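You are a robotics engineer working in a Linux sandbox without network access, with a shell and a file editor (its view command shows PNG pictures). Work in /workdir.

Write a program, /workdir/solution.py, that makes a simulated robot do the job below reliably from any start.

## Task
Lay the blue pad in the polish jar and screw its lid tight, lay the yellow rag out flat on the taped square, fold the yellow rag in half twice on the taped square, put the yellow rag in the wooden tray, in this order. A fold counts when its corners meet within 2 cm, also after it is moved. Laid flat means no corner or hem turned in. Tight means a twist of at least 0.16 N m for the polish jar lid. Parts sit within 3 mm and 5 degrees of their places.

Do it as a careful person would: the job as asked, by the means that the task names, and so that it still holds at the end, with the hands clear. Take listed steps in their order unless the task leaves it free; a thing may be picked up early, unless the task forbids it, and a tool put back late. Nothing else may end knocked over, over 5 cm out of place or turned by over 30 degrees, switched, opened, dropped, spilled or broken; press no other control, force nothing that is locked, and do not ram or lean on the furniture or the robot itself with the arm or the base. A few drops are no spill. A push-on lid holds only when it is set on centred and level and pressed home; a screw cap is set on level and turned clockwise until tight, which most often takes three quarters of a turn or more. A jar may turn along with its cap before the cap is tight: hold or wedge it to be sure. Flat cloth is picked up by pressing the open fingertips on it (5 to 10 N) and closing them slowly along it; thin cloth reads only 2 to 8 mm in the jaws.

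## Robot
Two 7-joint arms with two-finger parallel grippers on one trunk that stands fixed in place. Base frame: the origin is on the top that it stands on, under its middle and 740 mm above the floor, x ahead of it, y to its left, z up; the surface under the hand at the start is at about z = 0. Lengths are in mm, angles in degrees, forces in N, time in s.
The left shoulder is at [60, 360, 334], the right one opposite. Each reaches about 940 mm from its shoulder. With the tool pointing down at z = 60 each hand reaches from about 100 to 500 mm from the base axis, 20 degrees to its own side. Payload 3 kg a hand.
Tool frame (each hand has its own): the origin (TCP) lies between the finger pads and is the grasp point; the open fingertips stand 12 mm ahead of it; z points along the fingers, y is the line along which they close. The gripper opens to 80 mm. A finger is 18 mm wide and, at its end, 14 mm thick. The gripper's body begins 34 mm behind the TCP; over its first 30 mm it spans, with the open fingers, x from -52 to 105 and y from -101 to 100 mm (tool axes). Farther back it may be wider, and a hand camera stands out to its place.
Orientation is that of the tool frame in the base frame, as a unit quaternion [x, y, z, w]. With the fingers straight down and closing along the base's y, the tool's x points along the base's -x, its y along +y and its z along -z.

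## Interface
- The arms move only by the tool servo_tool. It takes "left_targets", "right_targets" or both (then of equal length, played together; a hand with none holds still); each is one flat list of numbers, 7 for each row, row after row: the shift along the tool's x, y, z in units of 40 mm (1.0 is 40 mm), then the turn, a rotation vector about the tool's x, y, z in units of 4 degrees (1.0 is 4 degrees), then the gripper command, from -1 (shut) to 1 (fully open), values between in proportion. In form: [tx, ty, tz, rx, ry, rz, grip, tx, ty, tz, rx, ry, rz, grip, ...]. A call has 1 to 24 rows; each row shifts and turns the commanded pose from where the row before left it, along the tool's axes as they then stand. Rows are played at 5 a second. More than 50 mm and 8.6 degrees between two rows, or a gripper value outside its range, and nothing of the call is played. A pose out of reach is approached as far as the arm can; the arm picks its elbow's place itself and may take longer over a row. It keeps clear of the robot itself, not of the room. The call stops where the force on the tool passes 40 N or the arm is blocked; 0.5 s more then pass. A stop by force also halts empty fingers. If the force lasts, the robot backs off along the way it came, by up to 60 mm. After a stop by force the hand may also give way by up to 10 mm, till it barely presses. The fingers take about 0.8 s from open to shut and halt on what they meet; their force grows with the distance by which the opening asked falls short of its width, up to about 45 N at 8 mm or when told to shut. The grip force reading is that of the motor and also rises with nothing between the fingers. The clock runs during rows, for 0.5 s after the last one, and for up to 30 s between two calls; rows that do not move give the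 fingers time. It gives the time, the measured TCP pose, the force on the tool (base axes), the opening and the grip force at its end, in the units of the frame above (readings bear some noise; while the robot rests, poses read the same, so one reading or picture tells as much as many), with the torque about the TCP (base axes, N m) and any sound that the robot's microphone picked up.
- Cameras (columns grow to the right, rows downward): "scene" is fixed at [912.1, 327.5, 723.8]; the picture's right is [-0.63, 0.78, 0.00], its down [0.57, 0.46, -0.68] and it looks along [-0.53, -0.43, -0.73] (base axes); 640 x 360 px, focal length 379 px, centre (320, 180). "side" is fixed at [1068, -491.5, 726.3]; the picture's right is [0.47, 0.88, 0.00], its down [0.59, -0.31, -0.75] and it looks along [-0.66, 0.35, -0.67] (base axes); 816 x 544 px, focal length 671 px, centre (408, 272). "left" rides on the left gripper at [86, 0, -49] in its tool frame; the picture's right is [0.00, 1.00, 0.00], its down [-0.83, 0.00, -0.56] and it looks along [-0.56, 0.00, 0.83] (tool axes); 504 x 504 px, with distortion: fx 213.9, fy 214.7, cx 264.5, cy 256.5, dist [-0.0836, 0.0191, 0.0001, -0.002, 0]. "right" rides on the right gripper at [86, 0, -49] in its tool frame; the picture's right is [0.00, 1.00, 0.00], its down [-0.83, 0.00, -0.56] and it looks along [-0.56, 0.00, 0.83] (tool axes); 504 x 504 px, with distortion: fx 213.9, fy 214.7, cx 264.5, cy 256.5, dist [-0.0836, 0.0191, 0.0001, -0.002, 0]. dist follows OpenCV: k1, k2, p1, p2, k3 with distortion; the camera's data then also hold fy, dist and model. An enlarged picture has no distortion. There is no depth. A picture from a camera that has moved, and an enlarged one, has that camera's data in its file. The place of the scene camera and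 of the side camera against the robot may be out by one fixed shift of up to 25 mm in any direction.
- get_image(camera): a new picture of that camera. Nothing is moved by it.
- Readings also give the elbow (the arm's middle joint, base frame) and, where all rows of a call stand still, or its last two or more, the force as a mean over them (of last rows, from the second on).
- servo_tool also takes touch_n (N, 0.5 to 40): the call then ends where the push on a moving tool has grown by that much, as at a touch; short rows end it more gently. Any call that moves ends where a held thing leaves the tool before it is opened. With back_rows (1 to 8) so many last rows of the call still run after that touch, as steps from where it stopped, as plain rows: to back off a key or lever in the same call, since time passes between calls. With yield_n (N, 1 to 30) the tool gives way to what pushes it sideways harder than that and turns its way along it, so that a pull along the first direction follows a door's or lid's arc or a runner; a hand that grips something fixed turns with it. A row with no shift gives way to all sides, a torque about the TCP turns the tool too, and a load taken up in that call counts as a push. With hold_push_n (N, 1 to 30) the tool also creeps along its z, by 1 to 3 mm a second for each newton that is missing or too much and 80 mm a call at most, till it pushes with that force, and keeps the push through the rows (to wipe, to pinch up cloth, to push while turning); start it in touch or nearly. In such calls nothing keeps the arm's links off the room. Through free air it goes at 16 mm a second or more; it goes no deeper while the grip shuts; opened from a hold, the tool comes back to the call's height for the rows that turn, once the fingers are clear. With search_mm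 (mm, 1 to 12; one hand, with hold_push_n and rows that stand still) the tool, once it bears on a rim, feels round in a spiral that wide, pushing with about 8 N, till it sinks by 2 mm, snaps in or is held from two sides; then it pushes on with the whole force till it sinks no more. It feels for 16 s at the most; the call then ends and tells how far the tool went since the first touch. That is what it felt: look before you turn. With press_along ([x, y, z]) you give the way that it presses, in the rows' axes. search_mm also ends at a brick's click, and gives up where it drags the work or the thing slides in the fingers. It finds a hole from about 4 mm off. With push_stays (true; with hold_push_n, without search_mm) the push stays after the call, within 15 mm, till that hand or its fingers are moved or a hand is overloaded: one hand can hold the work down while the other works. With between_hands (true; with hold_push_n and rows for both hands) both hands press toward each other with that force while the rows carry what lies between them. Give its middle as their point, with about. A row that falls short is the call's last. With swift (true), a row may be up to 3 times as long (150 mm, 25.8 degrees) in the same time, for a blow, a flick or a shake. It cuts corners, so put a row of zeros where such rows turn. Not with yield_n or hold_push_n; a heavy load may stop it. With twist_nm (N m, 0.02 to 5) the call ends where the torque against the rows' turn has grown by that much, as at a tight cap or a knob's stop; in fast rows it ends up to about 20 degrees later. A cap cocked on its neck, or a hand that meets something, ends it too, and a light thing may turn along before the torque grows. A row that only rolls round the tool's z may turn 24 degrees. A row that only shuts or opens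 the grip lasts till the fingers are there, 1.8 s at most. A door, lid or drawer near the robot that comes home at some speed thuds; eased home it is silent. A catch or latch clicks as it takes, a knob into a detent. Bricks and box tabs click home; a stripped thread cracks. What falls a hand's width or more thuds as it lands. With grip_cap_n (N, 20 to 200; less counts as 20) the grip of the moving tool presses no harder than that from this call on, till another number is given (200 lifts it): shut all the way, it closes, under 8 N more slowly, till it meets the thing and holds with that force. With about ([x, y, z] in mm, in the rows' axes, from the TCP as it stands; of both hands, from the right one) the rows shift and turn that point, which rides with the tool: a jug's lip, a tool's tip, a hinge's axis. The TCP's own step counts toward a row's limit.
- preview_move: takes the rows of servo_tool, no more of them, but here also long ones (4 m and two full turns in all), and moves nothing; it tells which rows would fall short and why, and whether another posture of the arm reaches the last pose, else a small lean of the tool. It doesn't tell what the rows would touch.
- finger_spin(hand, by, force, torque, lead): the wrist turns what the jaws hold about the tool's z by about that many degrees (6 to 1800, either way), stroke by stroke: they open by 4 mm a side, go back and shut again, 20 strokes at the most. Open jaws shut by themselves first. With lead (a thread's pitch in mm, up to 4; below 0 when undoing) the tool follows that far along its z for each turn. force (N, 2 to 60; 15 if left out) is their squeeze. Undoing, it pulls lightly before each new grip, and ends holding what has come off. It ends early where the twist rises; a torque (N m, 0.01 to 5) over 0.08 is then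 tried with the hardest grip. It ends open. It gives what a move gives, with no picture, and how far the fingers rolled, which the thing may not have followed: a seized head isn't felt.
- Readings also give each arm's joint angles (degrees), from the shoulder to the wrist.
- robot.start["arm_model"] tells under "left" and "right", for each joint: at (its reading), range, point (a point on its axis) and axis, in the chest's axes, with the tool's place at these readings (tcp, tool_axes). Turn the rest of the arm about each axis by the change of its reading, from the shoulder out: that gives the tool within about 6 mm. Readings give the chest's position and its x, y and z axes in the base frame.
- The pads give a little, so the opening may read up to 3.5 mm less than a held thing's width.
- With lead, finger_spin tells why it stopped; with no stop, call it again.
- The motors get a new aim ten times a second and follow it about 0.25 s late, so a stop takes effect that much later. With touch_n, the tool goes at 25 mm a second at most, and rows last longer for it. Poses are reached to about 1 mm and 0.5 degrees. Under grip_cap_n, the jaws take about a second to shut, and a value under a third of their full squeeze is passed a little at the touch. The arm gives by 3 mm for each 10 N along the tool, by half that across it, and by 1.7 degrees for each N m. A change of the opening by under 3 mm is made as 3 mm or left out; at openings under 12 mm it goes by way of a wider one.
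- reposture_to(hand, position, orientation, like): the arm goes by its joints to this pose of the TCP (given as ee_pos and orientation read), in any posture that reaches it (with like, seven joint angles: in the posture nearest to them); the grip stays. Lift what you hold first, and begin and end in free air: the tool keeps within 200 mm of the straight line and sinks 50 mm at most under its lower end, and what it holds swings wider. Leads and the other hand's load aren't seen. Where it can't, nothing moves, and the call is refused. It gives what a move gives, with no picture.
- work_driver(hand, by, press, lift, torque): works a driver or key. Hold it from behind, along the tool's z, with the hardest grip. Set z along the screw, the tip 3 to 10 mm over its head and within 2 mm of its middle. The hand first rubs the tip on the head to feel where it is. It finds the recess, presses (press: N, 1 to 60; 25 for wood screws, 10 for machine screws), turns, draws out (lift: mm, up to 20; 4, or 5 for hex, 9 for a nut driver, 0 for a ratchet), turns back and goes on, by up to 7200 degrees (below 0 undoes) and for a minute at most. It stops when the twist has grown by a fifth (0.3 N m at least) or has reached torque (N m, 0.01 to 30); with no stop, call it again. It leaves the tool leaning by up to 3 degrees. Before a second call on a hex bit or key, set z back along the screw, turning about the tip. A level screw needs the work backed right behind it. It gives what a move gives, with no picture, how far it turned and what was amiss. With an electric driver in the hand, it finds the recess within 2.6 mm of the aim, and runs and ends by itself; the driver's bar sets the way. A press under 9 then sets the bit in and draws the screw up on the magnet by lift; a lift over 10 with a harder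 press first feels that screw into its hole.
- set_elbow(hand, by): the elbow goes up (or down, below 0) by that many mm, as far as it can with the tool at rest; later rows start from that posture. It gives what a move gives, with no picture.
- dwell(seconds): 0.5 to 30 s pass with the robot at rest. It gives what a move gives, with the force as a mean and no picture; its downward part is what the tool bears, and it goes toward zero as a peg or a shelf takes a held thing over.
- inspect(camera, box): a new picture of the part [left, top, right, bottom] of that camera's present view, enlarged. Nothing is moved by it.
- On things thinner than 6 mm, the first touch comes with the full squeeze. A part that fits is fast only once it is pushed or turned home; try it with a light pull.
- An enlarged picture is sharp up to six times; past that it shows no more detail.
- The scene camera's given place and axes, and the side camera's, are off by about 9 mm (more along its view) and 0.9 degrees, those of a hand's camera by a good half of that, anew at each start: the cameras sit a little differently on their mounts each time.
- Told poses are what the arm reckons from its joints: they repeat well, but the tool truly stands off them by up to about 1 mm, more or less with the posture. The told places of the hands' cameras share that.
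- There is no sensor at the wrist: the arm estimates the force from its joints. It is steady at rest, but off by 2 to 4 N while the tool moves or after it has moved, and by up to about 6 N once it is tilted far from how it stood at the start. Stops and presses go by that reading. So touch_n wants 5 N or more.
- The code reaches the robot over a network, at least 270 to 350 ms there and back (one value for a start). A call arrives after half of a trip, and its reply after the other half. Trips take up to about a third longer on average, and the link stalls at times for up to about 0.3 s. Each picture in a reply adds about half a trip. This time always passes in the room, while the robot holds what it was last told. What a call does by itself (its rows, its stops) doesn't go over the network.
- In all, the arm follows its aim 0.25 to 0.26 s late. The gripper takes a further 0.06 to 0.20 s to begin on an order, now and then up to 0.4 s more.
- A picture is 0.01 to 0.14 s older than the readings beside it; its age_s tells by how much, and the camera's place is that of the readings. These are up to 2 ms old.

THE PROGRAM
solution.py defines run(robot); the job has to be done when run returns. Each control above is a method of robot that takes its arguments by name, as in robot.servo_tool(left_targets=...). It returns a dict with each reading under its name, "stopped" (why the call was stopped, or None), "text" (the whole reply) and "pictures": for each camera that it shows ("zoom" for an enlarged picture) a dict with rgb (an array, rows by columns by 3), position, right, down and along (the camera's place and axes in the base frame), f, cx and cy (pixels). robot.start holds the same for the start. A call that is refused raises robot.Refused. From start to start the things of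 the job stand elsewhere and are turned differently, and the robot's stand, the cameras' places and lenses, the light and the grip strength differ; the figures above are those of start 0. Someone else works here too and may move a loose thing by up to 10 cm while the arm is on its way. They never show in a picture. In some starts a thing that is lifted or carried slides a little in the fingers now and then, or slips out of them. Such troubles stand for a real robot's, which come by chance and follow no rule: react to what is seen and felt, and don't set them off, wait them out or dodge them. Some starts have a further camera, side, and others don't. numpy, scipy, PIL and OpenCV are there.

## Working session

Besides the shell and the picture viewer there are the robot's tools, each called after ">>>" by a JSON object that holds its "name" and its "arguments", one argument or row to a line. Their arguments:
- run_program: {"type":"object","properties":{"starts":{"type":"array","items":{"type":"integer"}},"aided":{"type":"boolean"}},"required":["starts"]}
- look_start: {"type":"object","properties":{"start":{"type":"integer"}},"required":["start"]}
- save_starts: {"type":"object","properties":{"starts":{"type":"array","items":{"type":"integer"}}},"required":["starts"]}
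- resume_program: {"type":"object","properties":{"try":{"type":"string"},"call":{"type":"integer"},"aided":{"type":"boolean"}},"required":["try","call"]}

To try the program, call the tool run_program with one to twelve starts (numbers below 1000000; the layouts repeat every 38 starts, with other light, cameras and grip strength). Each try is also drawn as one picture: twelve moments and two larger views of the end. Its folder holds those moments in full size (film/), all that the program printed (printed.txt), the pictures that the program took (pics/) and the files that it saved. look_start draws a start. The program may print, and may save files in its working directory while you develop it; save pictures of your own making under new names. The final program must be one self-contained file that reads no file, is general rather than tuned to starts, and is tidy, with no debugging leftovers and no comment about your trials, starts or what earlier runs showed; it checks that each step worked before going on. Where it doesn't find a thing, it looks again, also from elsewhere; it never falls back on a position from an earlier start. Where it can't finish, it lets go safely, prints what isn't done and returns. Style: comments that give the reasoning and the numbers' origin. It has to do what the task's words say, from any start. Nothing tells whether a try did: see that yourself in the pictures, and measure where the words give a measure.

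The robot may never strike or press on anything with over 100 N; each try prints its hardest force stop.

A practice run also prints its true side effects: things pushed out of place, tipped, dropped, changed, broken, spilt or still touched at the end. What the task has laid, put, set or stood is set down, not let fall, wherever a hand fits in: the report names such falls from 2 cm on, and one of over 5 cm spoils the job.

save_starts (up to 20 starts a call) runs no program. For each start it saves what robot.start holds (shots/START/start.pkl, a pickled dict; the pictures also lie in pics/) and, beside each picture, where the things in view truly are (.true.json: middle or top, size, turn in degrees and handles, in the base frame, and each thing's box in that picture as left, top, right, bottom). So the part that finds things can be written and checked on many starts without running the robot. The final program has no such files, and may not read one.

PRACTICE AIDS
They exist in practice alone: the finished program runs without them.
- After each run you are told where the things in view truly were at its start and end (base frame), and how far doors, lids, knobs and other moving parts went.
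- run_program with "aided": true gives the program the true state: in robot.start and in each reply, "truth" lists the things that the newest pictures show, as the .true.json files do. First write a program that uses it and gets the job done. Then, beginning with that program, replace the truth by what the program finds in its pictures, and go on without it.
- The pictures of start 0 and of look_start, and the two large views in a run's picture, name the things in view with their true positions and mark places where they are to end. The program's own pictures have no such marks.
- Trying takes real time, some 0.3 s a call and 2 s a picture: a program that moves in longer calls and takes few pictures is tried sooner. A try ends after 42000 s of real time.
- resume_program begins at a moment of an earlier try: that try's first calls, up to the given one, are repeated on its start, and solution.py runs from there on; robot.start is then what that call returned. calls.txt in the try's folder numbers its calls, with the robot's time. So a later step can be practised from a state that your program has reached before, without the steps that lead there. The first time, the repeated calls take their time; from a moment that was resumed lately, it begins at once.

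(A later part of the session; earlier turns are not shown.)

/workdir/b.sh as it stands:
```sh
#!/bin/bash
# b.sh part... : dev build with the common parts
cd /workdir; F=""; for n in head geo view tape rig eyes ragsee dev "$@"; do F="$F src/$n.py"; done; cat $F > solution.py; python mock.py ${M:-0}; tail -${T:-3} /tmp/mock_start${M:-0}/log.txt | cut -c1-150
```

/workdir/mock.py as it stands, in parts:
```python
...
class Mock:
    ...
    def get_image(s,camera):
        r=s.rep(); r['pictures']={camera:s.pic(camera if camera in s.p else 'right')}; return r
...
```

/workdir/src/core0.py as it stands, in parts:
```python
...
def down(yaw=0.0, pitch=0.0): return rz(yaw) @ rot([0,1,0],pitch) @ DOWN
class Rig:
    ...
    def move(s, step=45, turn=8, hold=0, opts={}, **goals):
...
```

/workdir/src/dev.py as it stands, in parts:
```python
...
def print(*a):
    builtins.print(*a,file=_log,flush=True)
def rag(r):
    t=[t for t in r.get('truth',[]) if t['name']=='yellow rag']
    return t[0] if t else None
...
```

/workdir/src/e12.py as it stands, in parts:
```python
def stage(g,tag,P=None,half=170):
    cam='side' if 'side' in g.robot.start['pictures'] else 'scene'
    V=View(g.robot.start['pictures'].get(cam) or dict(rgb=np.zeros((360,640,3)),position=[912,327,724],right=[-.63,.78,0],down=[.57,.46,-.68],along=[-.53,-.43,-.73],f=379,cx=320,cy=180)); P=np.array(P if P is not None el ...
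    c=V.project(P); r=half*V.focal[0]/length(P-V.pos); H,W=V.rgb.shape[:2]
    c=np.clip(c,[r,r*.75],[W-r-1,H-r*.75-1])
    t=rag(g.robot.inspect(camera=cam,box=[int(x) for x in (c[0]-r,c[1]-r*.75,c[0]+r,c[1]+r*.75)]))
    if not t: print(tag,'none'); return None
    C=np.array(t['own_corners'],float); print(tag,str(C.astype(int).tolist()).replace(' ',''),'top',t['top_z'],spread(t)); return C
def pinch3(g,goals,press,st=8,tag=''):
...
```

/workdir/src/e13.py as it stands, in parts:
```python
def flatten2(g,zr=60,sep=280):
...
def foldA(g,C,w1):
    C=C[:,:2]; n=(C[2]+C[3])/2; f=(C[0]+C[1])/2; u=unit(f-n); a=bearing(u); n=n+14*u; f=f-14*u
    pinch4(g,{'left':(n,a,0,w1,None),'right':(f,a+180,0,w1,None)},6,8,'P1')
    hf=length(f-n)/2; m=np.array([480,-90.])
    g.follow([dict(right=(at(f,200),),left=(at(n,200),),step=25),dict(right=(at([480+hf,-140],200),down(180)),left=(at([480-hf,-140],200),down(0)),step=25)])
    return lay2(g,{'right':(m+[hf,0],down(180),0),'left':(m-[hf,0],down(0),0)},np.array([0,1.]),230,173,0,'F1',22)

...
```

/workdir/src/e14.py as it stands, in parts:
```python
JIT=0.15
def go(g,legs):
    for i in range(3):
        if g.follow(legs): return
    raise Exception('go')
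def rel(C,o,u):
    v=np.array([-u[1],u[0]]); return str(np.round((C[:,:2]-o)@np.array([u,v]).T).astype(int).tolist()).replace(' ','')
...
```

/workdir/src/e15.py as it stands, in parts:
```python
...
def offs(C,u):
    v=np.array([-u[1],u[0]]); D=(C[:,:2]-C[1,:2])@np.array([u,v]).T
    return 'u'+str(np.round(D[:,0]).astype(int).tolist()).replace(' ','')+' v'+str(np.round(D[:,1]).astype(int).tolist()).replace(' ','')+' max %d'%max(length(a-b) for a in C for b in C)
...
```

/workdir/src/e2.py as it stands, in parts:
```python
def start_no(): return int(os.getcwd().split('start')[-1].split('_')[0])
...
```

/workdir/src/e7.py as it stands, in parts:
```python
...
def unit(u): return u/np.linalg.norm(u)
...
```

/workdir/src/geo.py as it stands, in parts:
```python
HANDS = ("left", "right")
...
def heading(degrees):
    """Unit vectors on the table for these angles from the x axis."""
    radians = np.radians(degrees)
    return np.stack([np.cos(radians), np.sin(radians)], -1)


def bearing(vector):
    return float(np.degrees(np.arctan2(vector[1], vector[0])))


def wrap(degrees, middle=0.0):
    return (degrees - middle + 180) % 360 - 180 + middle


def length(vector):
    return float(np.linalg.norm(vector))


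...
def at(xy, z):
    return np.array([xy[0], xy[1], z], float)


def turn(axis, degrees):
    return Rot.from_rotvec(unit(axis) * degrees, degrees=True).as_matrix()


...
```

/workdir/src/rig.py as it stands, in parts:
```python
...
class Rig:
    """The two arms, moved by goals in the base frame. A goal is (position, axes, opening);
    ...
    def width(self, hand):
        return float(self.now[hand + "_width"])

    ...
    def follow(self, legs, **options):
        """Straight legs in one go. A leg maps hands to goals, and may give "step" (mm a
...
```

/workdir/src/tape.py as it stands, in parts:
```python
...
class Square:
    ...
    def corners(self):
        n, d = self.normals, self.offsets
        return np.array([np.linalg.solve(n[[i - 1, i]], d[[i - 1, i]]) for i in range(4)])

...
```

```bash
cd /workdir; cat > src/e17.py <<'E'
def layfold2(g,pr,pl,L,dz,roll=30):
    hf=length(pr[:2]-pl[:2])/2
    def leg(x,z,r=0,share=0,**k):
        R=turn((0,1,0),r)
        return dict(right=(np.array([x+dz*share,-110-hf,z+dz*(1-share)]),R@down(90)),left=(np.array([x,-110+hf,z]),R@down(-90)),**k)
    x0=345; zend=max(24,100*np.sin(np.radians(roll))-34*np.cos(np.radians(roll))+12)
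    g.follow([dict(right=(at(pr,L+35+dz),),left=(at(pl,L+35),),step=25),leg(x0+88,L+50,step=25,rest=3)])
    H=corners(g); print('  hang z',H[:,2].tolist(),'y',H[:,1].round().tolist())
    assert g.follow([leg(x0,L+28,step=48),leg(x0+35,L-5,step=49),leg(x0+80,L-26,step=49),leg(x0+L+32,zend+8,roll,1,step=25),leg(x0+L+60,zend,roll,1,step=12)]),'lay'
    p={k:g.aim[k][0] for k in HANDS}
    g.follow([dict({k:(None,None,30) for k in HANDS},rest=1),dict({k:(p[k]+[35,0,30],) for k in HANDS},step=15),dict(right=(p['right']+[-40,0,150],down(70)),left=(p['left']+[0,190,140],down(-90)))])
    t=rag(g.robot.get_image(camera='right')); C=np.array(t['own_corners'],float); print('  F2',offs(C,np.array([1.,0])),'top',t['top_z']); return t
def fold2d(g,C,wc,ci,h,d0,wg,d1,pin,zc=25,hi=14):
    u=unit(C[0]+C[1]-C[2]-C[3]); v=np.array([-u[1],u[0]]); a=bearing(v); bot=(C[1]+C[2])/2; bot=bot+u*((C.mean(0)-bot)@u)
    cre=bot+v*ci; hem=bot+v*hi
    go(g,[dict(right=(at(hem-v*60,130),down(a),wg),left=(at(cre+v*60,130),down(a+180),wc))]); g.move(right=(at(hem,85),),left=(at(cre,60),))
    P=pinch3(g,{'left':(cre,a+180,0,wc,None)},5,8,'PC')
    q=length(cre-hem); pl=P['left'][0]; back=q-np.sqrt(q*q-(h*.8)**2); out=[]
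    def rep(tag):
        K=corners(g); out.append('%s %d/%d f%d n%d sk%d'%(tag,376-length(K[0]-K[3]),372-length(K[1]-K[2]),(K[1]-K[0])[:2]@u,(K[3]-K[2])[:2]@u,(K[2]+K[3]-K[0]-K[1])[:2]@v/2)); return K
    both=lambda d,z,w=None,**k:dict(left=(pl+at(v*d,h),),right=(at(hem+v*(back+d),z),None,w),**k)
    g.follow([both(0,85,step=8),both(d0,85,step=8,rest=1)]); K=rep('seed'); d=d0+d1
    if d1: g.follow([both(d0,zc,step=15),both(d,zc,step=6,rest=1)]); rep('guide')
    if pin:
        zc=12.7; g.follow([both(d,25,step=20),both(d,18,step=3.5),both(d,zc,step=1.3,rest=1)]); rep('pin')
        g.follow([both(d,zc+JIT*(-1)**i,w) for i,w in enumerate(list(np.arange(wg-6,11,-6))+[0])])
    else: g.follow([both(d+2*(i+1),zc,w) for i,w in enumerate((32,20,0))]+[dict(right=(None,),rest=3)]); d+=6
    rep('w%.1f'%g.width('right')); print('  G',' | '.join(out))
    dz=-12 if wg<60 else -25
    pr=at(hem+v*(d+back*.2),55+dz); pl=at(pl[:2]+v*d,55)
    g.follow([dict(right=(pr,),left=(pl,),step=10,rest=1)])
    return layfold2(g,pr,pl,167,dz)
def tube(t,u):
    O=np.array(t['corners'],float)[:,:2]; O=O[np.argsort(O@u)[2:]]; e=unit(O[0]-O[1]); n=np.array([-e[1],e[0]]); n*=np.sign(n@u)
    return O.mean(0),n
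def tow(g,t,slide,ins,zt):
    tray=[x for x in g.robot.start['truth'] if x['name']=='wooden tray'][0]; tc=np.array((tray.get('top') or tray['centre'])[:2]); ta=wrap(tray['yaw']+180); way=heading(ta)
    c,n=tube(t,np.array([1.,0])); a=bearing(n)
    if slide:
        m=c-n*95; m2=tc-way*(120+45+95); z=17.5
        g.follow([dict(right=(at(m,80),down(a+90),80)),dict(right=(at(m,z+10),),step=20),dict(right=(at(m,z),),step=3,rest=1),dict(right=(at(m2,z),down(ta+90)),step=15,rest=1),dict(right=(at(m2,z+10),),step=5),dict(right=(at(m2+way*30,150),))])
        t=rag(g.robot.get_image(camera='right')); c,n=tube(t,way); a=bearing(n); print('  slid',offs(np.array(t['own_corners'],float),way),'ang %d'%(a-ta),rel(np.array([c]),tc,way))
    w=ins+16; p=c-n*(ins-w/2)
    g.move(right=(at(p,90),down(a+90),w))
    P=pinch3(g,{'right':(p,a+90,0,w,-n*(w/2-2))},1,8,'P3'); p=P['right'][0][:2]
    g.follow([dict(right=(at(p,30),),step=6)]); print('  P3 w',g.width('right'),offs(corners(g),n))
    Q=lambda d,z,**kw:dict(right=(at(tc+way*(d-112),z),down(ta+90)),**kw); legs=[]
    if not slide:
        B=np.array([p,p+heading(-60)*100,tc-way*(150+130),tc-way*150]); tr=p-n*130
        for i,s in enumerate(np.linspace(0,1,17)[1:]):
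            x=np.array([(1-s)**3,3*s*(1-s)**2,3*s*s*(1-s),s**3])@B; tr=x-unit(x-tr)*130
            legs.append(dict(right=(at(x,30+(zt-30)*max(0,2*s-1)),down(bearing(x-tr)+90))))
    else: legs=[Q(-38,zt,step=15)]
    assert g.follow(legs+[Q(40,zt,step=18)]); K=corners(g); stage(g,'  wall',at(tc-way*112,40),200)
    end=222-ins*.7
    assert g.follow([Q(120,(zt+45)/2,step=18),Q(end-12,44,step=18),Q(end,32,step=8)])
    g.follow([dict(right=(g.aim['right'][0]-at(way*3,0),None,22),rest=1),dict(right=(g.aim['right'][0]+at(way*6,40),),step=12)])
    g.move(right=(at(tc-[10,0],200),down(0,30),80)); C=corners(g)
    print('  TRAY',offs(C,way),rel(C[1:2],tc,way),C[:,2].tolist()); return C,way
E
cat > src/m23.py <<'E'
def main(robot):
    g=Rig(robot); s=start_no()
    k=[0,1,2,3,4,5,6,7,8,10,13,14].index(s); V=k%3; ci=(153,159)[k//3%2]; slide=k%2; ins=(36,48)[k//6]; zt=(70,100)[k//2%2]
    print('VAR',V,'ci',ci,'slide',slide,'ins',ins,'zt',zt)
    C=foldA(g,flatten2(g),40)[:,:2]
    if max(length(C[0]-C[1]),length(C[2]-C[3]))>30: return
    t=fold2d(g,C,42,ci,30,*[(8,44,30,0),(8,44,16,1),(14,80,0,1)][V])
    if np.ptp(np.array(t['own_corners'])[:,:2],axis=0).max()<70 or 'mock' in os.getcwd(): tow(g,t,slide,ins,zt)
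E
sed -i 's/^    print(tag,str(C.astype(int).tolist()).replace(. .,..),.top.,t\[.top_z.\],spread(t)); return C/&/' src/e12.py
./b.sh e10 e12 e13 e14 e15 e17 m23; M=1 ./b.sh e10 e12 e13 e14 e15 e17 m23;  M=2 ./b.sh e10 e12 e13 e14 e15 e17 m23
```

```text
mock ok 52 calls 102 s
  P3 w 3.0 u[-1,0,-352,-353] v[-5,0,74,69] max 360
  wall [[660,-200,1],[660,-195,1],[300,-195,1],[300,-200,1]] top 62.0 [5, 5, 360, 360, 360, 360]
  TRAY u[5,0,44,49] v[1,0,-357,-357] max 360 [[-316,77]] [1.0, 1.0, 1.0, 1.0]
mock ok 57 calls 111 s
  P3 w 3.0 u[5,0,-42,-37] v[-1,0,-358,-358] max 360
  wall [[660,-200,1],[660,-195,1],[300,-195,1],[300,-200,1]] top 62.0 [5, 5, 360, 360, 360, 360]
  TRAY u[5,0,-75,-70] v[-1,0,-352,-353] max 360 [[-269,242]] [1.0, 1.0, 1.0, 1.0]
mock ok 52 calls 103 s
  P3 w 3.0 u[-1,0,-352,-353] v[-5,0,74,69] max 360
  wall [[660,-200,1],[660,-195,1],[300,-195,1],[300,-200,1]] top 62.0 [5, 5, 360, 360, 360, 360]
  TRAY u[5,0,0,5] v[0,0,-360,-360] max 360 [[-296,187]] [1.0, 1.0, 1.0, 1.0]
```

```bash
cd /workdir; ls; ls src; wc -l src/*.py solution.py; cat b.sh; cat lg.sh; ls runs | tail -5
```

```text
b.sh
build.sh
cams.py
devlib.py
lg.sh
mock.py
mont.py
pics
pm.py
runs
shots
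solution.py
src
start0
strip.py
summ.py
t_cal.py
t_rag.py
vis.py
zm.sh
core0.py
dev.py
e1.py
e10.py
e12.py
e13.py
e14.py
e15.py
e16.py
e17.py
e2.py
e3.py
e4.py
e5.py
e6.py
e7.py
e7a.py
e8.py
e9.py
eyes.py
geo.py
head.py
m10.py
m11.py
m12.py
m13.py
m14.py
m15.py
m16.py
m17.py
m18.py
m19.py
m20.py
m21.py
m22.py
m23.py
ragsee.py
rig.py
tape.py
view.py
    76 src/core0.py
    18 src/dev.py
    22 src/e1.py
    54 src/e10.py
    43 src/e12.py
    28 src/e13.py
    57 src/e14.py
    37 src/e15.py
    44 src/e16.py
    59 src/e17.py
    18 src/e2.py
    32 src/e3.py
    16 src/e4.py
    52 src/e5.py
    49 src/e6.py
    90 src/e7.py
    14 src/e7a.py
    16 src/e8.py
    89 src/e9.py
    39 src/eyes.py
    42 src/geo.py
     8 src/head.py
    44 src/m10.py
    82 src/m11.py
    46 src/m12.py
    34 src/m13.py
    26 src/m14.py
    21 src/m15.py
    22 src/m16.py
    25 src/m17.py
     8 src/m18.py
    10 src/m19.py
     8 src/m20.py
    10 src/m21.py
    12 src/m22.py
     8 src/m23.py
    31 src/ragsee.py
   102 src/rig.py
   116 src/tape.py
    67 src/view.py
   709 solution.py
  2284 total
#!/bin/bash
# b.sh part... : dev build with the common parts
cd /workdir; F=""; for n in head geo view tape rig eyes ragsee dev "$@"; do F="$F src/$n.py"; done; cat $F > solution.py; python mock.py ${M:-0}; tail -${T:-3} /tmp/mock_start${M:-0}/log.txt | cut -c1-150
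#!/bin/bash
# lg.sh run pattern
for s in ${S:-0 6 1 7 2 8 3 10 4 13 5 14}; do echo "== $s"; grep -E "$2|^Trace|Error" runs/$1_start$s/log.txt | cut -c1-${W:-130} | sed 's/, /,/g'; done
031_start4
031_start5
031_start6
031_start7
031_start8
```

```bash
cd /workdir; cat src/e17.py; cat src/m23.py
```

```text
def layfold2(g,pr,pl,L,dz,roll=30):
    hf=length(pr[:2]-pl[:2])/2
    def leg(x,z,r=0,share=0,**k):
        R=turn((0,1,0),r)
        return dict(right=(np.array([x+dz*share,-110-hf,z+dz*(1-share)]),R@down(90)),left=(np.array([x,-110+hf,z]),R@down(-90)),**k)
    x0=345; zend=max(24,100*np.sin(np.radians(roll))-34*np.cos(np.radians(roll))+12)
    g.follow([dict(right=(at(pr,L+35+dz),),left=(at(pl,L+35),),step=25),leg(x0+88,L+50,step=25,rest=3)])
    H=corners(g); print('  hang z',H[:,2].tolist(),'y',H[:,1].round().tolist())
    assert g.follow([leg(x0,L+28,step=48),leg(x0+35,L-5,step=49),leg(x0+80,L-26,step=49),leg(x0+L+32,zend+8,roll,1,step=25),leg(x0+L+60,zend,roll,1,step=12)]),'lay'
    p={k:g.aim[k][0] for k in HANDS}
    g.follow([dict({k:(None,None,30) for k in HANDS},rest=1),dict({k:(p[k]+[35,0,30],) for k in HANDS},step=15),dict(right=(p['right']+[-40,0,150],down(70)),left=(p['left']+[0,190,140],down(-90)))])
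    t=rag(g.robot.get_image(camera='right')); C=np.array(t['own_corners'],float); print('  F2',offs(C,np.array([1.,0])),'top',t['top_z']); return t
def fold2d(g,C,wc,ci,h,d0,wg,d1,pin,zc=25,hi=14):
    u=unit(C[0]+C[1]-C[2]-C[3]); v=np.array([-u[1],u[0]]); a=bearing(v); bot=(C[1]+C[2])/2; bot=bot+u*((C.mean(0)-bot)@u)
    cre=bot+v*ci; hem=bot+v*hi
    go(g,[dict(right=(at(hem-v*60,130),down(a),wg),left=(at(cre+v*60,130),down(a+180),wc))]); g.move(right=(at(hem,85),),left=(at(cre,60),))
    P=pinch3(g,{'left':(cre,a+180,0,wc,None)},5,8,'PC')
    q=length(cre-hem); pl=P['left'][0]; back=q-np.sqrt(q*q-(h*.8)**2); out=[]
    def rep(tag):
        K=corners(g); out.append('%s %d/%d f%d n%d sk%d'%(tag,376-length(K[0]-K[3]),372-length(K[1]-K[2]),(K[1]-K[0])[:2]@u,(K[3]-K[2])[:2]@u,(K[2]+K[3]-K[0]-K[1])[:2]@v/2)); return K
    both=lambda d,z,w=None,**k:dict(left=(pl+at(v*d,h),),right=(at(hem+v*(back+d),z),None,w),**k)
    g.follow([both(0,85,step=8),both(d0,85,step=8,rest=1)]); K=rep('seed'); d=d0+d1
    if d1: g.follow([both(d0,zc,step=15),both(d,zc,step=6,rest=1)]); rep('guide')
    if pin:
        zc=12.7; g.follow([both(d,25,step=20),both(d,18,step=3.5),both(d,zc,step=1.3,rest=1)]); rep('pin')
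        g.follow([both(d,zc+JIT*(-1)**i,w) for i,w in enumerate(list(np.arange(wg-6,11,-6))+[0])])
    else: g.follow([both(d+2*(i+1),zc,w) for i,w in enumerate((32,20,0))]+[dict(right=(None,),rest=3)]); d+=6
    rep('w%.1f'%g.width('right')); print('  G',' | '.join(out))
    dz=-12 if wg<60 else -25
    pr=at(hem+v*(d+back*.2),55+dz); pl=at(pl[:2]+v*d,55)
    g.follow([dict(right=(pr,),left=(pl,),step=10,rest=1)])
    return layfold2(g,pr,pl,167,dz)
def tube(t,u):
    O=np.array(t['corners'],float)[:,:2]; O=O[np.argsort(O@u)[2:]]; e=unit(O[0]-O[1]); n=np.array([-e[1],e[0]]); n*=np.sign(n@u)
    return O.mean(0),n
def tow(g,t,slide,ins,zt):
    tray=[x for x in g.robot.start['truth'] if x['name']=='wooden tray'][0]; tc=np.array((tray.get('top') or tray['centre'])[:2]); ta=wrap(tray['yaw']+180); way=heading(ta)
    c,n=tube(t,np.array([1.,0])); a=bearing(n)
    if slide:
        m=c-n*95; m2=tc-way*(120+45+95); z=17.5
        g.follow([dict(right=(at(m,80),down(a+90),80)),dict(right=(at(m,z+10),),step=20),dict(right=(at(m,z),),step=3,rest=1),dict(right=(at(m2,z),down(ta+90)),step=15,rest=1),dict(right=(at(m2,z+10),),step=5),dict(right=(at(m2+way*30,150),))])
        t=rag(g.robot.get_image(camera='right')); c,n=tube(t,way); a=bearing(n); print('  slid',offs(np.array(t['own_corners'],float),way),'ang %d'%(a-ta),rel(np.array([c]),tc,way))
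    w=ins+16; p=c-n*(ins-w/2)
    g.move(right=(at(p,90),down(a+90),w))
    P=pinch3(g,{'right':(p,a+90,0,w,-n*(w/2-2))},1,8,'P3'); p=P['right'][0][:2]
    g.follow([dict(right=(at(p,30),),step=6)]); print('  P3 w',g.width('right'),offs(corners(g),n))
    Q=lambda d,z,**kw:dict(right=(at(tc+way*(d-112),z),down(ta+90)),**kw); legs=[]
    if not slide:
        B=np.array([p,p+heading(-60)*100,tc-way*(150+130),tc-way*150]); tr=p-n*130
        for i,s in enumerate(np.linspace(0,1,17)[1:]):
            x=np.array([(1-s)**3,3*s*(1-s)**2,3*s*s*(1-s),s**3])@B; tr=x-unit(x-tr)*130
            legs.append(dict(right=(at(x,30+(zt-30)*max(0,2*s-1)),down(bearing(x-tr)+90))))
    else: legs=[Q(-38,zt,step=15)]
    assert g.follow(legs+[Q(40,zt,step=18)]); K=corners(g); stage(g,'  wall',at(tc-way*112,40),200)
    end=222-ins*.7
    assert g.follow([Q(120,(zt+45)/2,step=18),Q(end-12,44,step=18),Q(end,32,step=8)])
    g.follow([dict(right=(g.aim['right'][0]-at(way*3,0),None,22),rest=1),dict(right=(g.aim['right'][0]+at(way*6,40),),step=12)])
    g.move(right=(at(tc-[10,0],200),down(0,30),80)); C=corners(g)
    print('  TRAY',offs(C,way),rel(C[1:2],tc,way),C[:,2].tolist()); return C,way
def main(robot):
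    g=Rig(robot); s=start_no()
    k=[0,1,2,3,4,5,6,7,8,10,13,14].index(s); V=k%3; ci=(153,159)[k//3%2]; slide=k%2; ins=(36,48)[k//6]; zt=(70,100)[k//2%2]
    print('VAR',V,'ci',ci,'slide',slide,'ins',ins,'zt',zt)
    C=foldA(g,flatten2(g),40)[:,:2]
    if max(length(C[0]-C[1]),length(C[2]-C[3]))>30: return
    t=fold2d(g,C,42,ci,30,*[(8,44,30,0),(8,44,16,1),(14,80,0,1)][V])
    if np.ptp(np.array(t['own_corners'])[:,:2],axis=0).max()<70 or 'mock' in os.getcwd(): tow(g,t,slide,ins,zt)
```

>>> {"name": "run_program", "arguments": {
  "starts": [0,1,2,3,4,5,6,7,8,10,13,14],
  "aided": true
}}

```text
start 0: the program ran to its end; ended at 123 s after 52 calls; force stops 0; side effects: none; picture: runs/032_start0/film.png
truly, at the start (base frame, mm): polish jar middle [467.0, 188.0, 38.0], turned 161.0 degrees; blue polish pad middle [542.0, 163.0, 20.0], turned 161.0 degrees; polish jar lid middle [649.0, 168.0, 16.0], turned 90.0 degrees; yellow rag middle [472.0, -135.0, 19.0], its own corners [[579.0, -167.0, 1.0], [546.0, -86.0, 1.0], [496.0, -42.0, 24.0], [334.0, -226.0, 2.0]], 29% lying open; taped square top [480.0, -140.0, 0.0], turned 90.0 degrees; wooden tray top [545.0, -499.0, 6.0], turned 83.0 degrees; polish board middle [542.0, 163.0, 6.0], turned 161.0 degrees; wooden tray middle [545.0, -499.0, 20.0], turned 83.0 degrees
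truly, at the end (base frame, mm): polish jar middle [467.0, 188.0, 38.0], turned 161.0 degrees; blue polish pad middle [542.0, 163.0, 20.0], turned 161.0 degrees; polish jar lid middle [649.0, 168.0, 16.0], turned 90.0 degrees; yellow rag middle [544.0, -506.0, 11.0], its own corners [[472.0, -412.0, 7.0], [482.0, -412.0, 9.0], [477.0, -407.0, 10.0], [478.0, -407.0, 14.0]], 26% lying open; taped square top [480.0, -140.0, 0.0], turned 90.0 degrees; wooden tray top [545.0, -499.0, 6.0], turned 83.0 degrees; polish board middle [542.0, 163.0, 6.0], turned 161.0 degrees; wooden tray middle [545.0, -499.0, 20.0], turned 83.0 degrees

start 1: the program ran to its end; ended at 140 s after 59 calls; force stops 1, the hardest at 40 N; side effects: none; picture: runs/032_start1/film.png
truly, at the start (base frame, mm): polish jar middle [427.0, 193.0, 38.0], turned 164.0 degrees; blue polish pad middle [635.0, 179.0, 15.0], turned 50.0 degrees; polish jar lid middle [605.0, 108.0, 15.0], turned 114.0 degrees; yellow rag middle [472.0, -135.0, 19.0], its own corners [[579.0, -167.0, 1.0], [546.0, -86.0, 1.0], [496.0, -42.0, 24.0], [334.0, -226.0, 2.0]], 29% lying open; taped square top [480.0, -140.0, 0.0], turned 90.0 degrees; wooden tray top [479.0, -508.0, 6.0], turned 102.0 degrees; polish board middle [504.0, 171.0, 6.0], turned 164.0 degrees; wooden tray middle [479.0, -508.0, 20.0], turned 102.0 degrees
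truly, at the end (base frame, mm): polish jar middle [427.0, 193.0, 38.0], turned 164.0 degrees; blue polish pad middle [635.0, 179.0, 15.0], turned 50.0 degrees; polish jar lid middle [605.0, 108.0, 15.0], turned 114.0 degrees; yellow rag middle [481.0, -501.0, 11.0], its own corners [[381.0, -442.0, 7.0], [411.0, -406.0, 16.0], [403.0, -408.0, 25.0], [380.0, -445.0, 13.0]], 28% lying open; taped square top [480.0, -140.0, 0.0], turned 90.0 degrees; wooden tray top [479.0, -508.0, 6.0], turned 102.0 degrees; polish board middle [504.0, 171.0, 6.0], turned 164.0 degrees; wooden tray middle [479.0, -508.0, 20.0], turned 102.0 degrees

start 2: the program ran to its end; ended at 125 s after 52 calls; force stops 0; side effects: none; picture: runs/032_start2/film.png
truly, at the start (base frame, mm): polish jar middle [461.0, 175.0, 38.0], turned 174.0 degrees; blue polish pad middle [541.0, 166.0, 20.0], turned 174.0 degrees; polish jar lid middle [622.0, 178.0, 19.0], turned -51.0 degrees; yellow rag middle [472.0, -135.0, 19.0], its own corners [[579.0, -167.0, 1.0], [546.0, -86.0, 1.0], [496.0, -42.0, 24.0], [334.0, -226.0, 2.0]], 29% lying open; taped square top [480.0, -140.0, 0.0], turned 90.0 degrees; wooden tray top [473.0, -491.0, 6.0], turned 90.0 degrees; polish board middle [541.0, 166.0, 6.0], turned 174.0 degrees; wooden tray middle [473.0, -491.0, 20.0], turned 90.0 degrees
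truly, at the end (base frame, mm): polish jar middle [461.0, 175.0, 38.0], turned 174.0 degrees; blue polish pad middle [541.0, 166.0, 20.0], turned 174.0 degrees; polish jar lid middle [622.0, 178.0, 19.0], turned -51.0 degrees; yellow rag middle [486.0, -510.0, 13.0], its own corners [[417.0, -409.0, 7.0], [432.0, -407.0, 9.0], [425.0, -403.0, 10.0], [418.0, -438.0, 13.0]], 25% lying open; taped square top [480.0, -140.0, 0.0], turned 90.0 degrees; wooden tray top [473.0, -491.0, 6.0], turned 90.0 degrees; polish board middle [541.0, 166.0, 6.0], turned 174.0 degrees; wooden tray middle [473.0, -491.0, 20.0], turned 90.0 degrees

start 3: the program ran to its end; ended at 135 s after 55 calls; force stops 0; side effects: none; picture: runs/032_start3/film.png
truly, at the start (base frame, mm): polish jar middle [451.0, 167.0, 38.0], turned 174.0 degrees; blue polish pad middle [530.0, 159.0, 20.0], turned 174.0 degrees; polish jar lid middle [632.0, 188.0, 16.0], turned -35.0 degrees; yellow rag middle [472.0, -135.0, 19.0], its own corners [[579.0, -167.0, 1.0], [546.0, -86.0, 1.0], [496.0, -42.0, 24.0], [334.0, -226.0, 2.0]], 29% lying open; taped square top [480.0, -140.0, 0.0], turned 90.0 degrees; wooden tray top [524.0, -503.0, 6.0], turned 92.0 degrees; polish board middle [530.0, 159.0, 6.0], turned 174.0 degrees; wooden tray middle [524.0, -503.0, 20.0], turned 92.0 degrees
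truly, at the end (base frame, mm): polish jar middle [451.0, 167.0, 38.0], turned 174.0 degrees; blue polish pad middle [530.0, 159.0, 20.0], turned 174.0 degrees; polish jar lid middle [632.0, 188.0, 16.0], turned -35.0 degrees; yellow rag middle [524.0, -512.0, 12.0], its own corners [[439.0, -425.0, 7.0], [454.0, -424.0, 9.0], [441.0, -425.0, 8.0], [427.0, -452.0, 10.0]], 25% lying open; taped square top [480.0, -140.0, 0.0], turned 90.0 degrees; wooden tray top [524.0, -503.0, 6.0], turned 92.0 degrees; polish board middle [530.0, 159.0, 6.0], turned 174.0 degrees; wooden tray middle [524.0, -503.0, 20.0], turned 92.0 degrees

start 4: the program ran to its end; ended at 141 s after 54 calls; force stops 0; side effects: none; picture: runs/032_start4/film.png
truly, at the start (base frame, mm): polish jar middle [424.0, 187.0, 38.0], turned 173.0 degrees; blue polish pad middle [504.0, 177.0, 20.0], turned 173.0 degrees; polish jar lid middle [605.0, 199.0, 17.0], turned -16.0 degrees; yellow rag middle [472.0, -135.0, 19.0], its own corners [[579.0, -167.0, 1.0], [546.0, -86.0, 1.0], [496.0, -42.0, 24.0], [334.0, -226.0, 2.0]], 29% lying open; taped square top [480.0, -140.0, 0.0], turned 90.0 degrees; wooden tray top [534.0, -507.0, 6.0], turned 85.0 degrees; polish board middle [504.0, 177.0, 6.0], turned 173.0 degrees; wooden tray middle [534.0, -507.0, 20.0], turned 85.0 degrees
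truly, at the end (base frame, mm): polish jar middle [424.0, 187.0, 38.0], turned 173.0 degrees; blue polish pad middle [504.0, 177.0, 20.0], turned 173.0 degrees; polish jar lid middle [605.0, 199.0, 17.0], turned -16.0 degrees; yellow rag middle [537.0, -520.0, 10.0], its own corners [[480.0, -412.0, 7.0], [491.0, -415.0, 9.0], [478.0, -410.0, 8.0], [458.0, -436.0, 10.0]], 27% lying open; taped square top [480.0, -140.0, 0.0], turned 90.0 degrees; wooden tray top [534.0, -507.0, 6.0], turned 85.0 degrees; polish board middle [504.0, 177.0, 6.0], turned 173.0 degrees; wooden tray middle [534.0, -507.0, 20.0], turned 85.0 degrees

start 5: the program ran to its end; ended at 143 s after 55 calls; force stops 0; side effects: none; picture: runs/032_start5/film.png
truly, at the start (base frame, mm): polish jar middle [460.0, 180.0, 38.0], turned 164.0 degrees; blue polish pad middle [537.0, 157.0, 20.0], turned 164.0 degrees; polish jar lid middle [650.0, 158.0, 15.0], turned -65.0 degrees; yellow rag middle [472.0, -135.0, 19.0], its own corners [[579.0, -167.0, 1.0], [546.0, -86.0, 1.0], [496.0, -42.0, 24.0], [334.0, -226.0, 2.0]], 29% lying open; taped square top [480.0, -140.0, 0.0], turned 90.0 degrees; wooden tray top [474.0, -490.0, 6.0], turned 93.0 degrees; polish board middle [537.0, 157.0, 6.0], turned 164.0 degrees; wooden tray middle [474.0, -490.0, 20.0], turned 93.0 degrees
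truly, at the end (base frame, mm): polish jar middle [460.0, 180.0, 38.0], turned 164.0 degrees; blue polish pad middle [537.0, 157.0, 20.0], turned 164.0 degrees; polish jar lid middle [650.0, 158.0, 15.0], turned -65.0 degrees; yellow rag middle [486.0, -472.0, 19.0], its own corners [[402.0, -383.0, 39.0], [403.0, -390.0, 32.0], [399.0, -607.0, 25.0], [418.0, -611.0, 48.0]], 34% lying open; taped square top [480.0, -140.0, 0.0], turned 90.0 degrees; wooden tray top [474.0, -490.0, 6.0], turned 93.0 degrees; polish board middle [537.0, 157.0, 6.0], turned 164.0 degrees; wooden tray middle [474.0, -490.0, 20.0], turned 93.0 degrees

start 6: the program ran to its end; ended at 122 s after 52 calls; force stops 0; side effects: none; picture: runs/032_start6/film.png
truly, at the start (base frame, mm): polish jar middle [465.0, 148.0, 38.0], turned -163.0 degrees; blue polish pad middle [541.0, 171.0, 20.0], turned -163.0 degrees; polish jar lid middle [646.0, 196.0, 19.0], turned 62.0 degrees; yellow rag middle [472.0, -135.0, 19.0], its own corners [[579.0, -167.0, 1.0], [546.0, -86.0, 1.0], [496.0, -42.0, 24.0], [334.0, -226.0, 2.0]], 29% lying open; taped square top [480.0, -140.0, 0.0], turned 90.0 degrees; wooden tray top [526.0, -499.0, 6.0], turned 98.0 degrees; polish board middle [541.0, 171.0, 6.0], turned -163.0 degrees; wooden tray middle [526.0, -499.0, 20.0], turned 98.0 degrees
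truly, at the end (base frame, mm): polish jar middle [465.0, 148.0, 38.0], turned -163.0 degrees; blue polish pad middle [541.0, 171.0, 20.0], turned -163.0 degrees; polish jar lid middle [646.0, 196.0, 19.0], turned 62.0 degrees; yellow rag middle [530.0, -497.0, 11.0], its own corners [[441.0, -424.0, 7.0], [449.0, -417.0, 8.0], [438.0, -417.0, 8.0], [439.0, -417.0, 15.0]], 26% lying open; taped square top [480.0, -140.0, 0.0], turned 90.0 degrees; wooden tray top [526.0, -499.0, 6.0], turned 98.0 degrees; polish board middle [541.0, 171.0, 6.0], turned -163.0 degrees; wooden tray middle [526.0, -499.0, 20.0], turned 98.0 degrees

start 7: the program ran to its end; ended at 145 s after 57 calls; force stops 0; side effects: none; picture: runs/032_start7/film.png
truly, at the start (base frame, mm): polish jar middle [433.0, 179.0, 38.0], turned 180.0 degrees; blue polish pad middle [513.0, 178.0, 20.0], turned 180.0 degrees; polish jar lid middle [633.0, 178.0, 18.0], turned -163.0 degrees; yellow rag middle [472.0, -135.0, 19.0], its own corners [[579.0, -167.0, 1.0], [546.0, -86.0, 1.0], [496.0, -42.0, 24.0], [334.0, -226.0, 2.0]], 29% lying open; taped square top [480.0, -140.0, 0.0], turned 90.0 degrees; wooden tray top [570.0, -493.0, 6.0], turned 87.0 degrees; polish board middle [513.0, 178.0, 6.0], turned 180.0 degrees; wooden tray middle [570.0, -493.0, 20.0], turned 87.0 degrees
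truly, at the end (base frame, mm): polish jar middle [433.0, 179.0, 38.0], turned 180.0 degrees; blue polish pad middle [513.0, 178.0, 20.0], turned 180.0 degrees; polish jar lid middle [633.0, 178.0, 18.0], turned -163.0 degrees; yellow rag middle [560.0, -439.0, 20.0], its own corners [[459.0, -397.0, 45.0], [470.0, -352.0, 32.0], [460.0, -355.0, 35.0], [484.0, -595.0, 7.0]], 33% lying open; taped square top [480.0, -140.0, 0.0], turned 90.0 degrees; wooden tray top [570.0, -493.0, 6.0], turned 87.0 degrees; polish board middle [513.0, 178.0, 6.0], turned 180.0 degrees; wooden tray middle [570.0, -493.0, 20.0], turned 87.0 degrees

start 8: the program ran to its end; ended at 135 s after 52 calls; force stops 0; side effects: none; picture: runs/032_start8/film.png
truly, at the start (base frame, mm): polish jar middle [427.0, 191.0, 38.0], turned 173.0 degrees; blue polish pad middle [506.0, 181.0, 20.0], turned 173.0 degrees; polish jar lid middle [618.0, 124.0, 14.0], turned 142.0 degrees; yellow rag middle [472.0, -135.0, 19.0], its own corners [[579.0, -167.0, 1.0], [546.0, -86.0, 1.0], [496.0, -42.0, 24.0], [334.0, -226.0, 2.0]], 29% lying open; taped square top [480.0, -140.0, 0.0], turned 90.0 degrees; wooden tray top [561.0, -490.0, 6.0], turned 86.0 degrees; polish board middle [506.0, 181.0, 6.0], turned 173.0 degrees; wooden tray middle [561.0, -490.0, 20.0], turned 86.0 degrees
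truly, at the end (base frame, mm): polish jar middle [427.0, 191.0, 38.0], turned 173.0 degrees; blue polish pad middle [506.0, 181.0, 20.0], turned 173.0 degrees; polish jar lid middle [618.0, 124.0, 14.0], turned 142.0 degrees; yellow rag middle [558.0, -511.0, 12.0], its own corners [[488.0, -405.0, 7.0], [486.0, -417.0, 9.0], [501.0, -412.0, 10.0], [488.0, -432.0, 16.0]], 25% lying open; taped square top [480.0, -140.0, 0.0], turned 90.0 degrees; wooden tray top [561.0, -490.0, 6.0], turned 86.0 degrees; polish board middle [506.0, 181.0, 6.0], turned 173.0 degrees; wooden tray middle [561.0, -490.0, 20.0], turned 86.0 degrees

start 10: the program ran to its end; ended at 100 s after 30 calls; force stops 1, the hardest at 40 N; side effects: none; picture: runs/032_start10/film.png
truly, at the start (base frame, mm): polish jar middle [503.0, 168.0, 38.0], turned -175.0 degrees; blue polish pad middle [583.0, 175.0, 20.0], turned -175.0 degrees; polish jar lid middle [662.0, 182.0, 19.0], turned -175.0 degrees; yellow rag middle [472.0, -135.0, 19.0], its own corners [[579.0, -167.0, 1.0], [546.0, -86.0, 1.0], [496.0, -42.0, 24.0], [334.0, -226.0, 2.0]], 29% lying open; taped square top [480.0, -140.0, 0.0], turned 90.0 degrees; wooden tray top [567.0, -492.0, 6.0], turned 91.0 degrees; polish board middle [583.0, 175.0, 6.0], turned -175.0 degrees; wooden tray middle [567.0, -492.0, 20.0], turned 91.0 degrees
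truly, at the end (base frame, mm): polish jar middle [503.0, 168.0, 38.0], turned -175.0 degrees; blue polish pad middle [583.0, 175.0, 20.0], turned -175.0 degrees; polish jar lid middle [662.0, 182.0, 19.0], turned -175.0 degrees; yellow rag middle [489.0, -161.0, 3.0], its own corners [[664.0, -243.0, 3.0], [685.0, -230.0, 1.0], [310.0, -259.0, 2.0], [291.0, -201.0, 3.0]], 53% lying open; taped square top [480.0, -140.0, 0.0], turned 90.0 degrees; wooden tray top [567.0, -492.0, 6.0], turned 91.0 degrees; polish board middle [583.0, 175.0, 6.0], turned -175.0 degrees; wooden tray middle [567.0, -492.0, 20.0], turned 91.0 degrees

start 13: the program ran to its end; ended at 135 s after 54 calls; force stops 0; side effects: none; picture: runs/032_start13/film.png
truly, at the start (base frame, mm): polish jar middle [629.0, 94.0, 33.0], turned 82.0 degrees; blue polish pad middle [534.0, 183.0, 20.0], turned 163.0 degrees; polish jar lid middle [662.0, 181.0, 14.0], turned -101.0 degrees; yellow rag middle [472.0, -135.0, 19.0], its own corners [[579.0, -167.0, 1.0], [546.0, -86.0, 1.0], [496.0, -42.0, 24.0], [334.0, -226.0, 2.0]], 29% lying open; taped square top [480.0, -140.0, 0.0], turned 90.0 degrees; wooden tray top [498.0, -505.0, 6.0], turned 80.0 degrees; polish board middle [534.0, 183.0, 6.0], turned 163.0 degrees; wooden tray middle [498.0, -505.0, 20.0], turned 80.0 degrees
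truly, at the end (base frame, mm): polish jar middle [629.0, 94.0, 33.0], turned 82.0 degrees; blue polish pad middle [534.0, 183.0, 20.0], turned 163.0 degrees; polish jar lid middle [662.0, 181.0, 14.0], turned -101.0 degrees; yellow rag middle [497.0, -510.0, 11.0], its own corners [[425.0, -413.0, 7.0], [453.0, -401.0, 7.0], [445.0, -397.0, 7.0], [431.0, -425.0, 14.0]], 27% lying open; taped square top [480.0, -140.0, 0.0], turned 90.0 degrees; wooden tray top [498.0, -505.0, 6.0], turned 80.0 degrees; polish board middle [534.0, 183.0, 6.0], turned 163.0 degrees; wooden tray middle [498.0, -505.0, 20.0], turned 80.0 degrees

start 14: the program ran to its end; ended at 144 s after 57 calls; force stops 1, the hardest at 40 N; side effects: none; picture: runs/032_start14/film.png
truly, at the start (base frame, mm): polish jar middle [446.0, 176.0, 38.0], turned 172.0 degrees; blue polish pad middle [526.0, 166.0, 20.0], turned 172.0 degrees; polish jar lid middle [610.0, 171.0, 19.0], turned 82.0 degrees; yellow rag middle [472.0, -135.0, 19.0], its own corners [[579.0, -167.0, 1.0], [546.0, -86.0, 1.0], [496.0, -42.0, 24.0], [334.0, -226.0, 2.0]], 29% lying open; taped square top [480.0, -140.0, 0.0], turned 90.0 degrees; wooden tray top [477.0, -493.0, 6.0], turned 93.0 degrees; polish board middle [526.0, 166.0, 6.0], turned 172.0 degrees; wooden tray middle [477.0, -493.0, 20.0], turned 93.0 degrees
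truly, at the end (base frame, mm): polish jar middle [446.0, 176.0, 38.0], turned 172.0 degrees; blue polish pad middle [526.0, 166.0, 20.0], turned 172.0 degrees; polish jar lid middle [610.0, 171.0, 19.0], turned 82.0 degrees; yellow rag middle [485.0, -510.0, 10.0], its own corners [[409.0, -421.0, 7.0], [413.0, -421.0, 9.0], [401.0, -421.0, 12.0], [400.0, -424.0, 14.0]], 26% lying open; taped square top [480.0, -140.0, 0.0], turned 90.0 degrees; wooden tray top [477.0, -494.0, 6.0], turned 93.0 degrees; polish board middle [526.0, 166.0, 6.0], turned 172.0 degrees; wooden tray middle [477.0, -494.0, 20.0], turned 93.0 degrees
```

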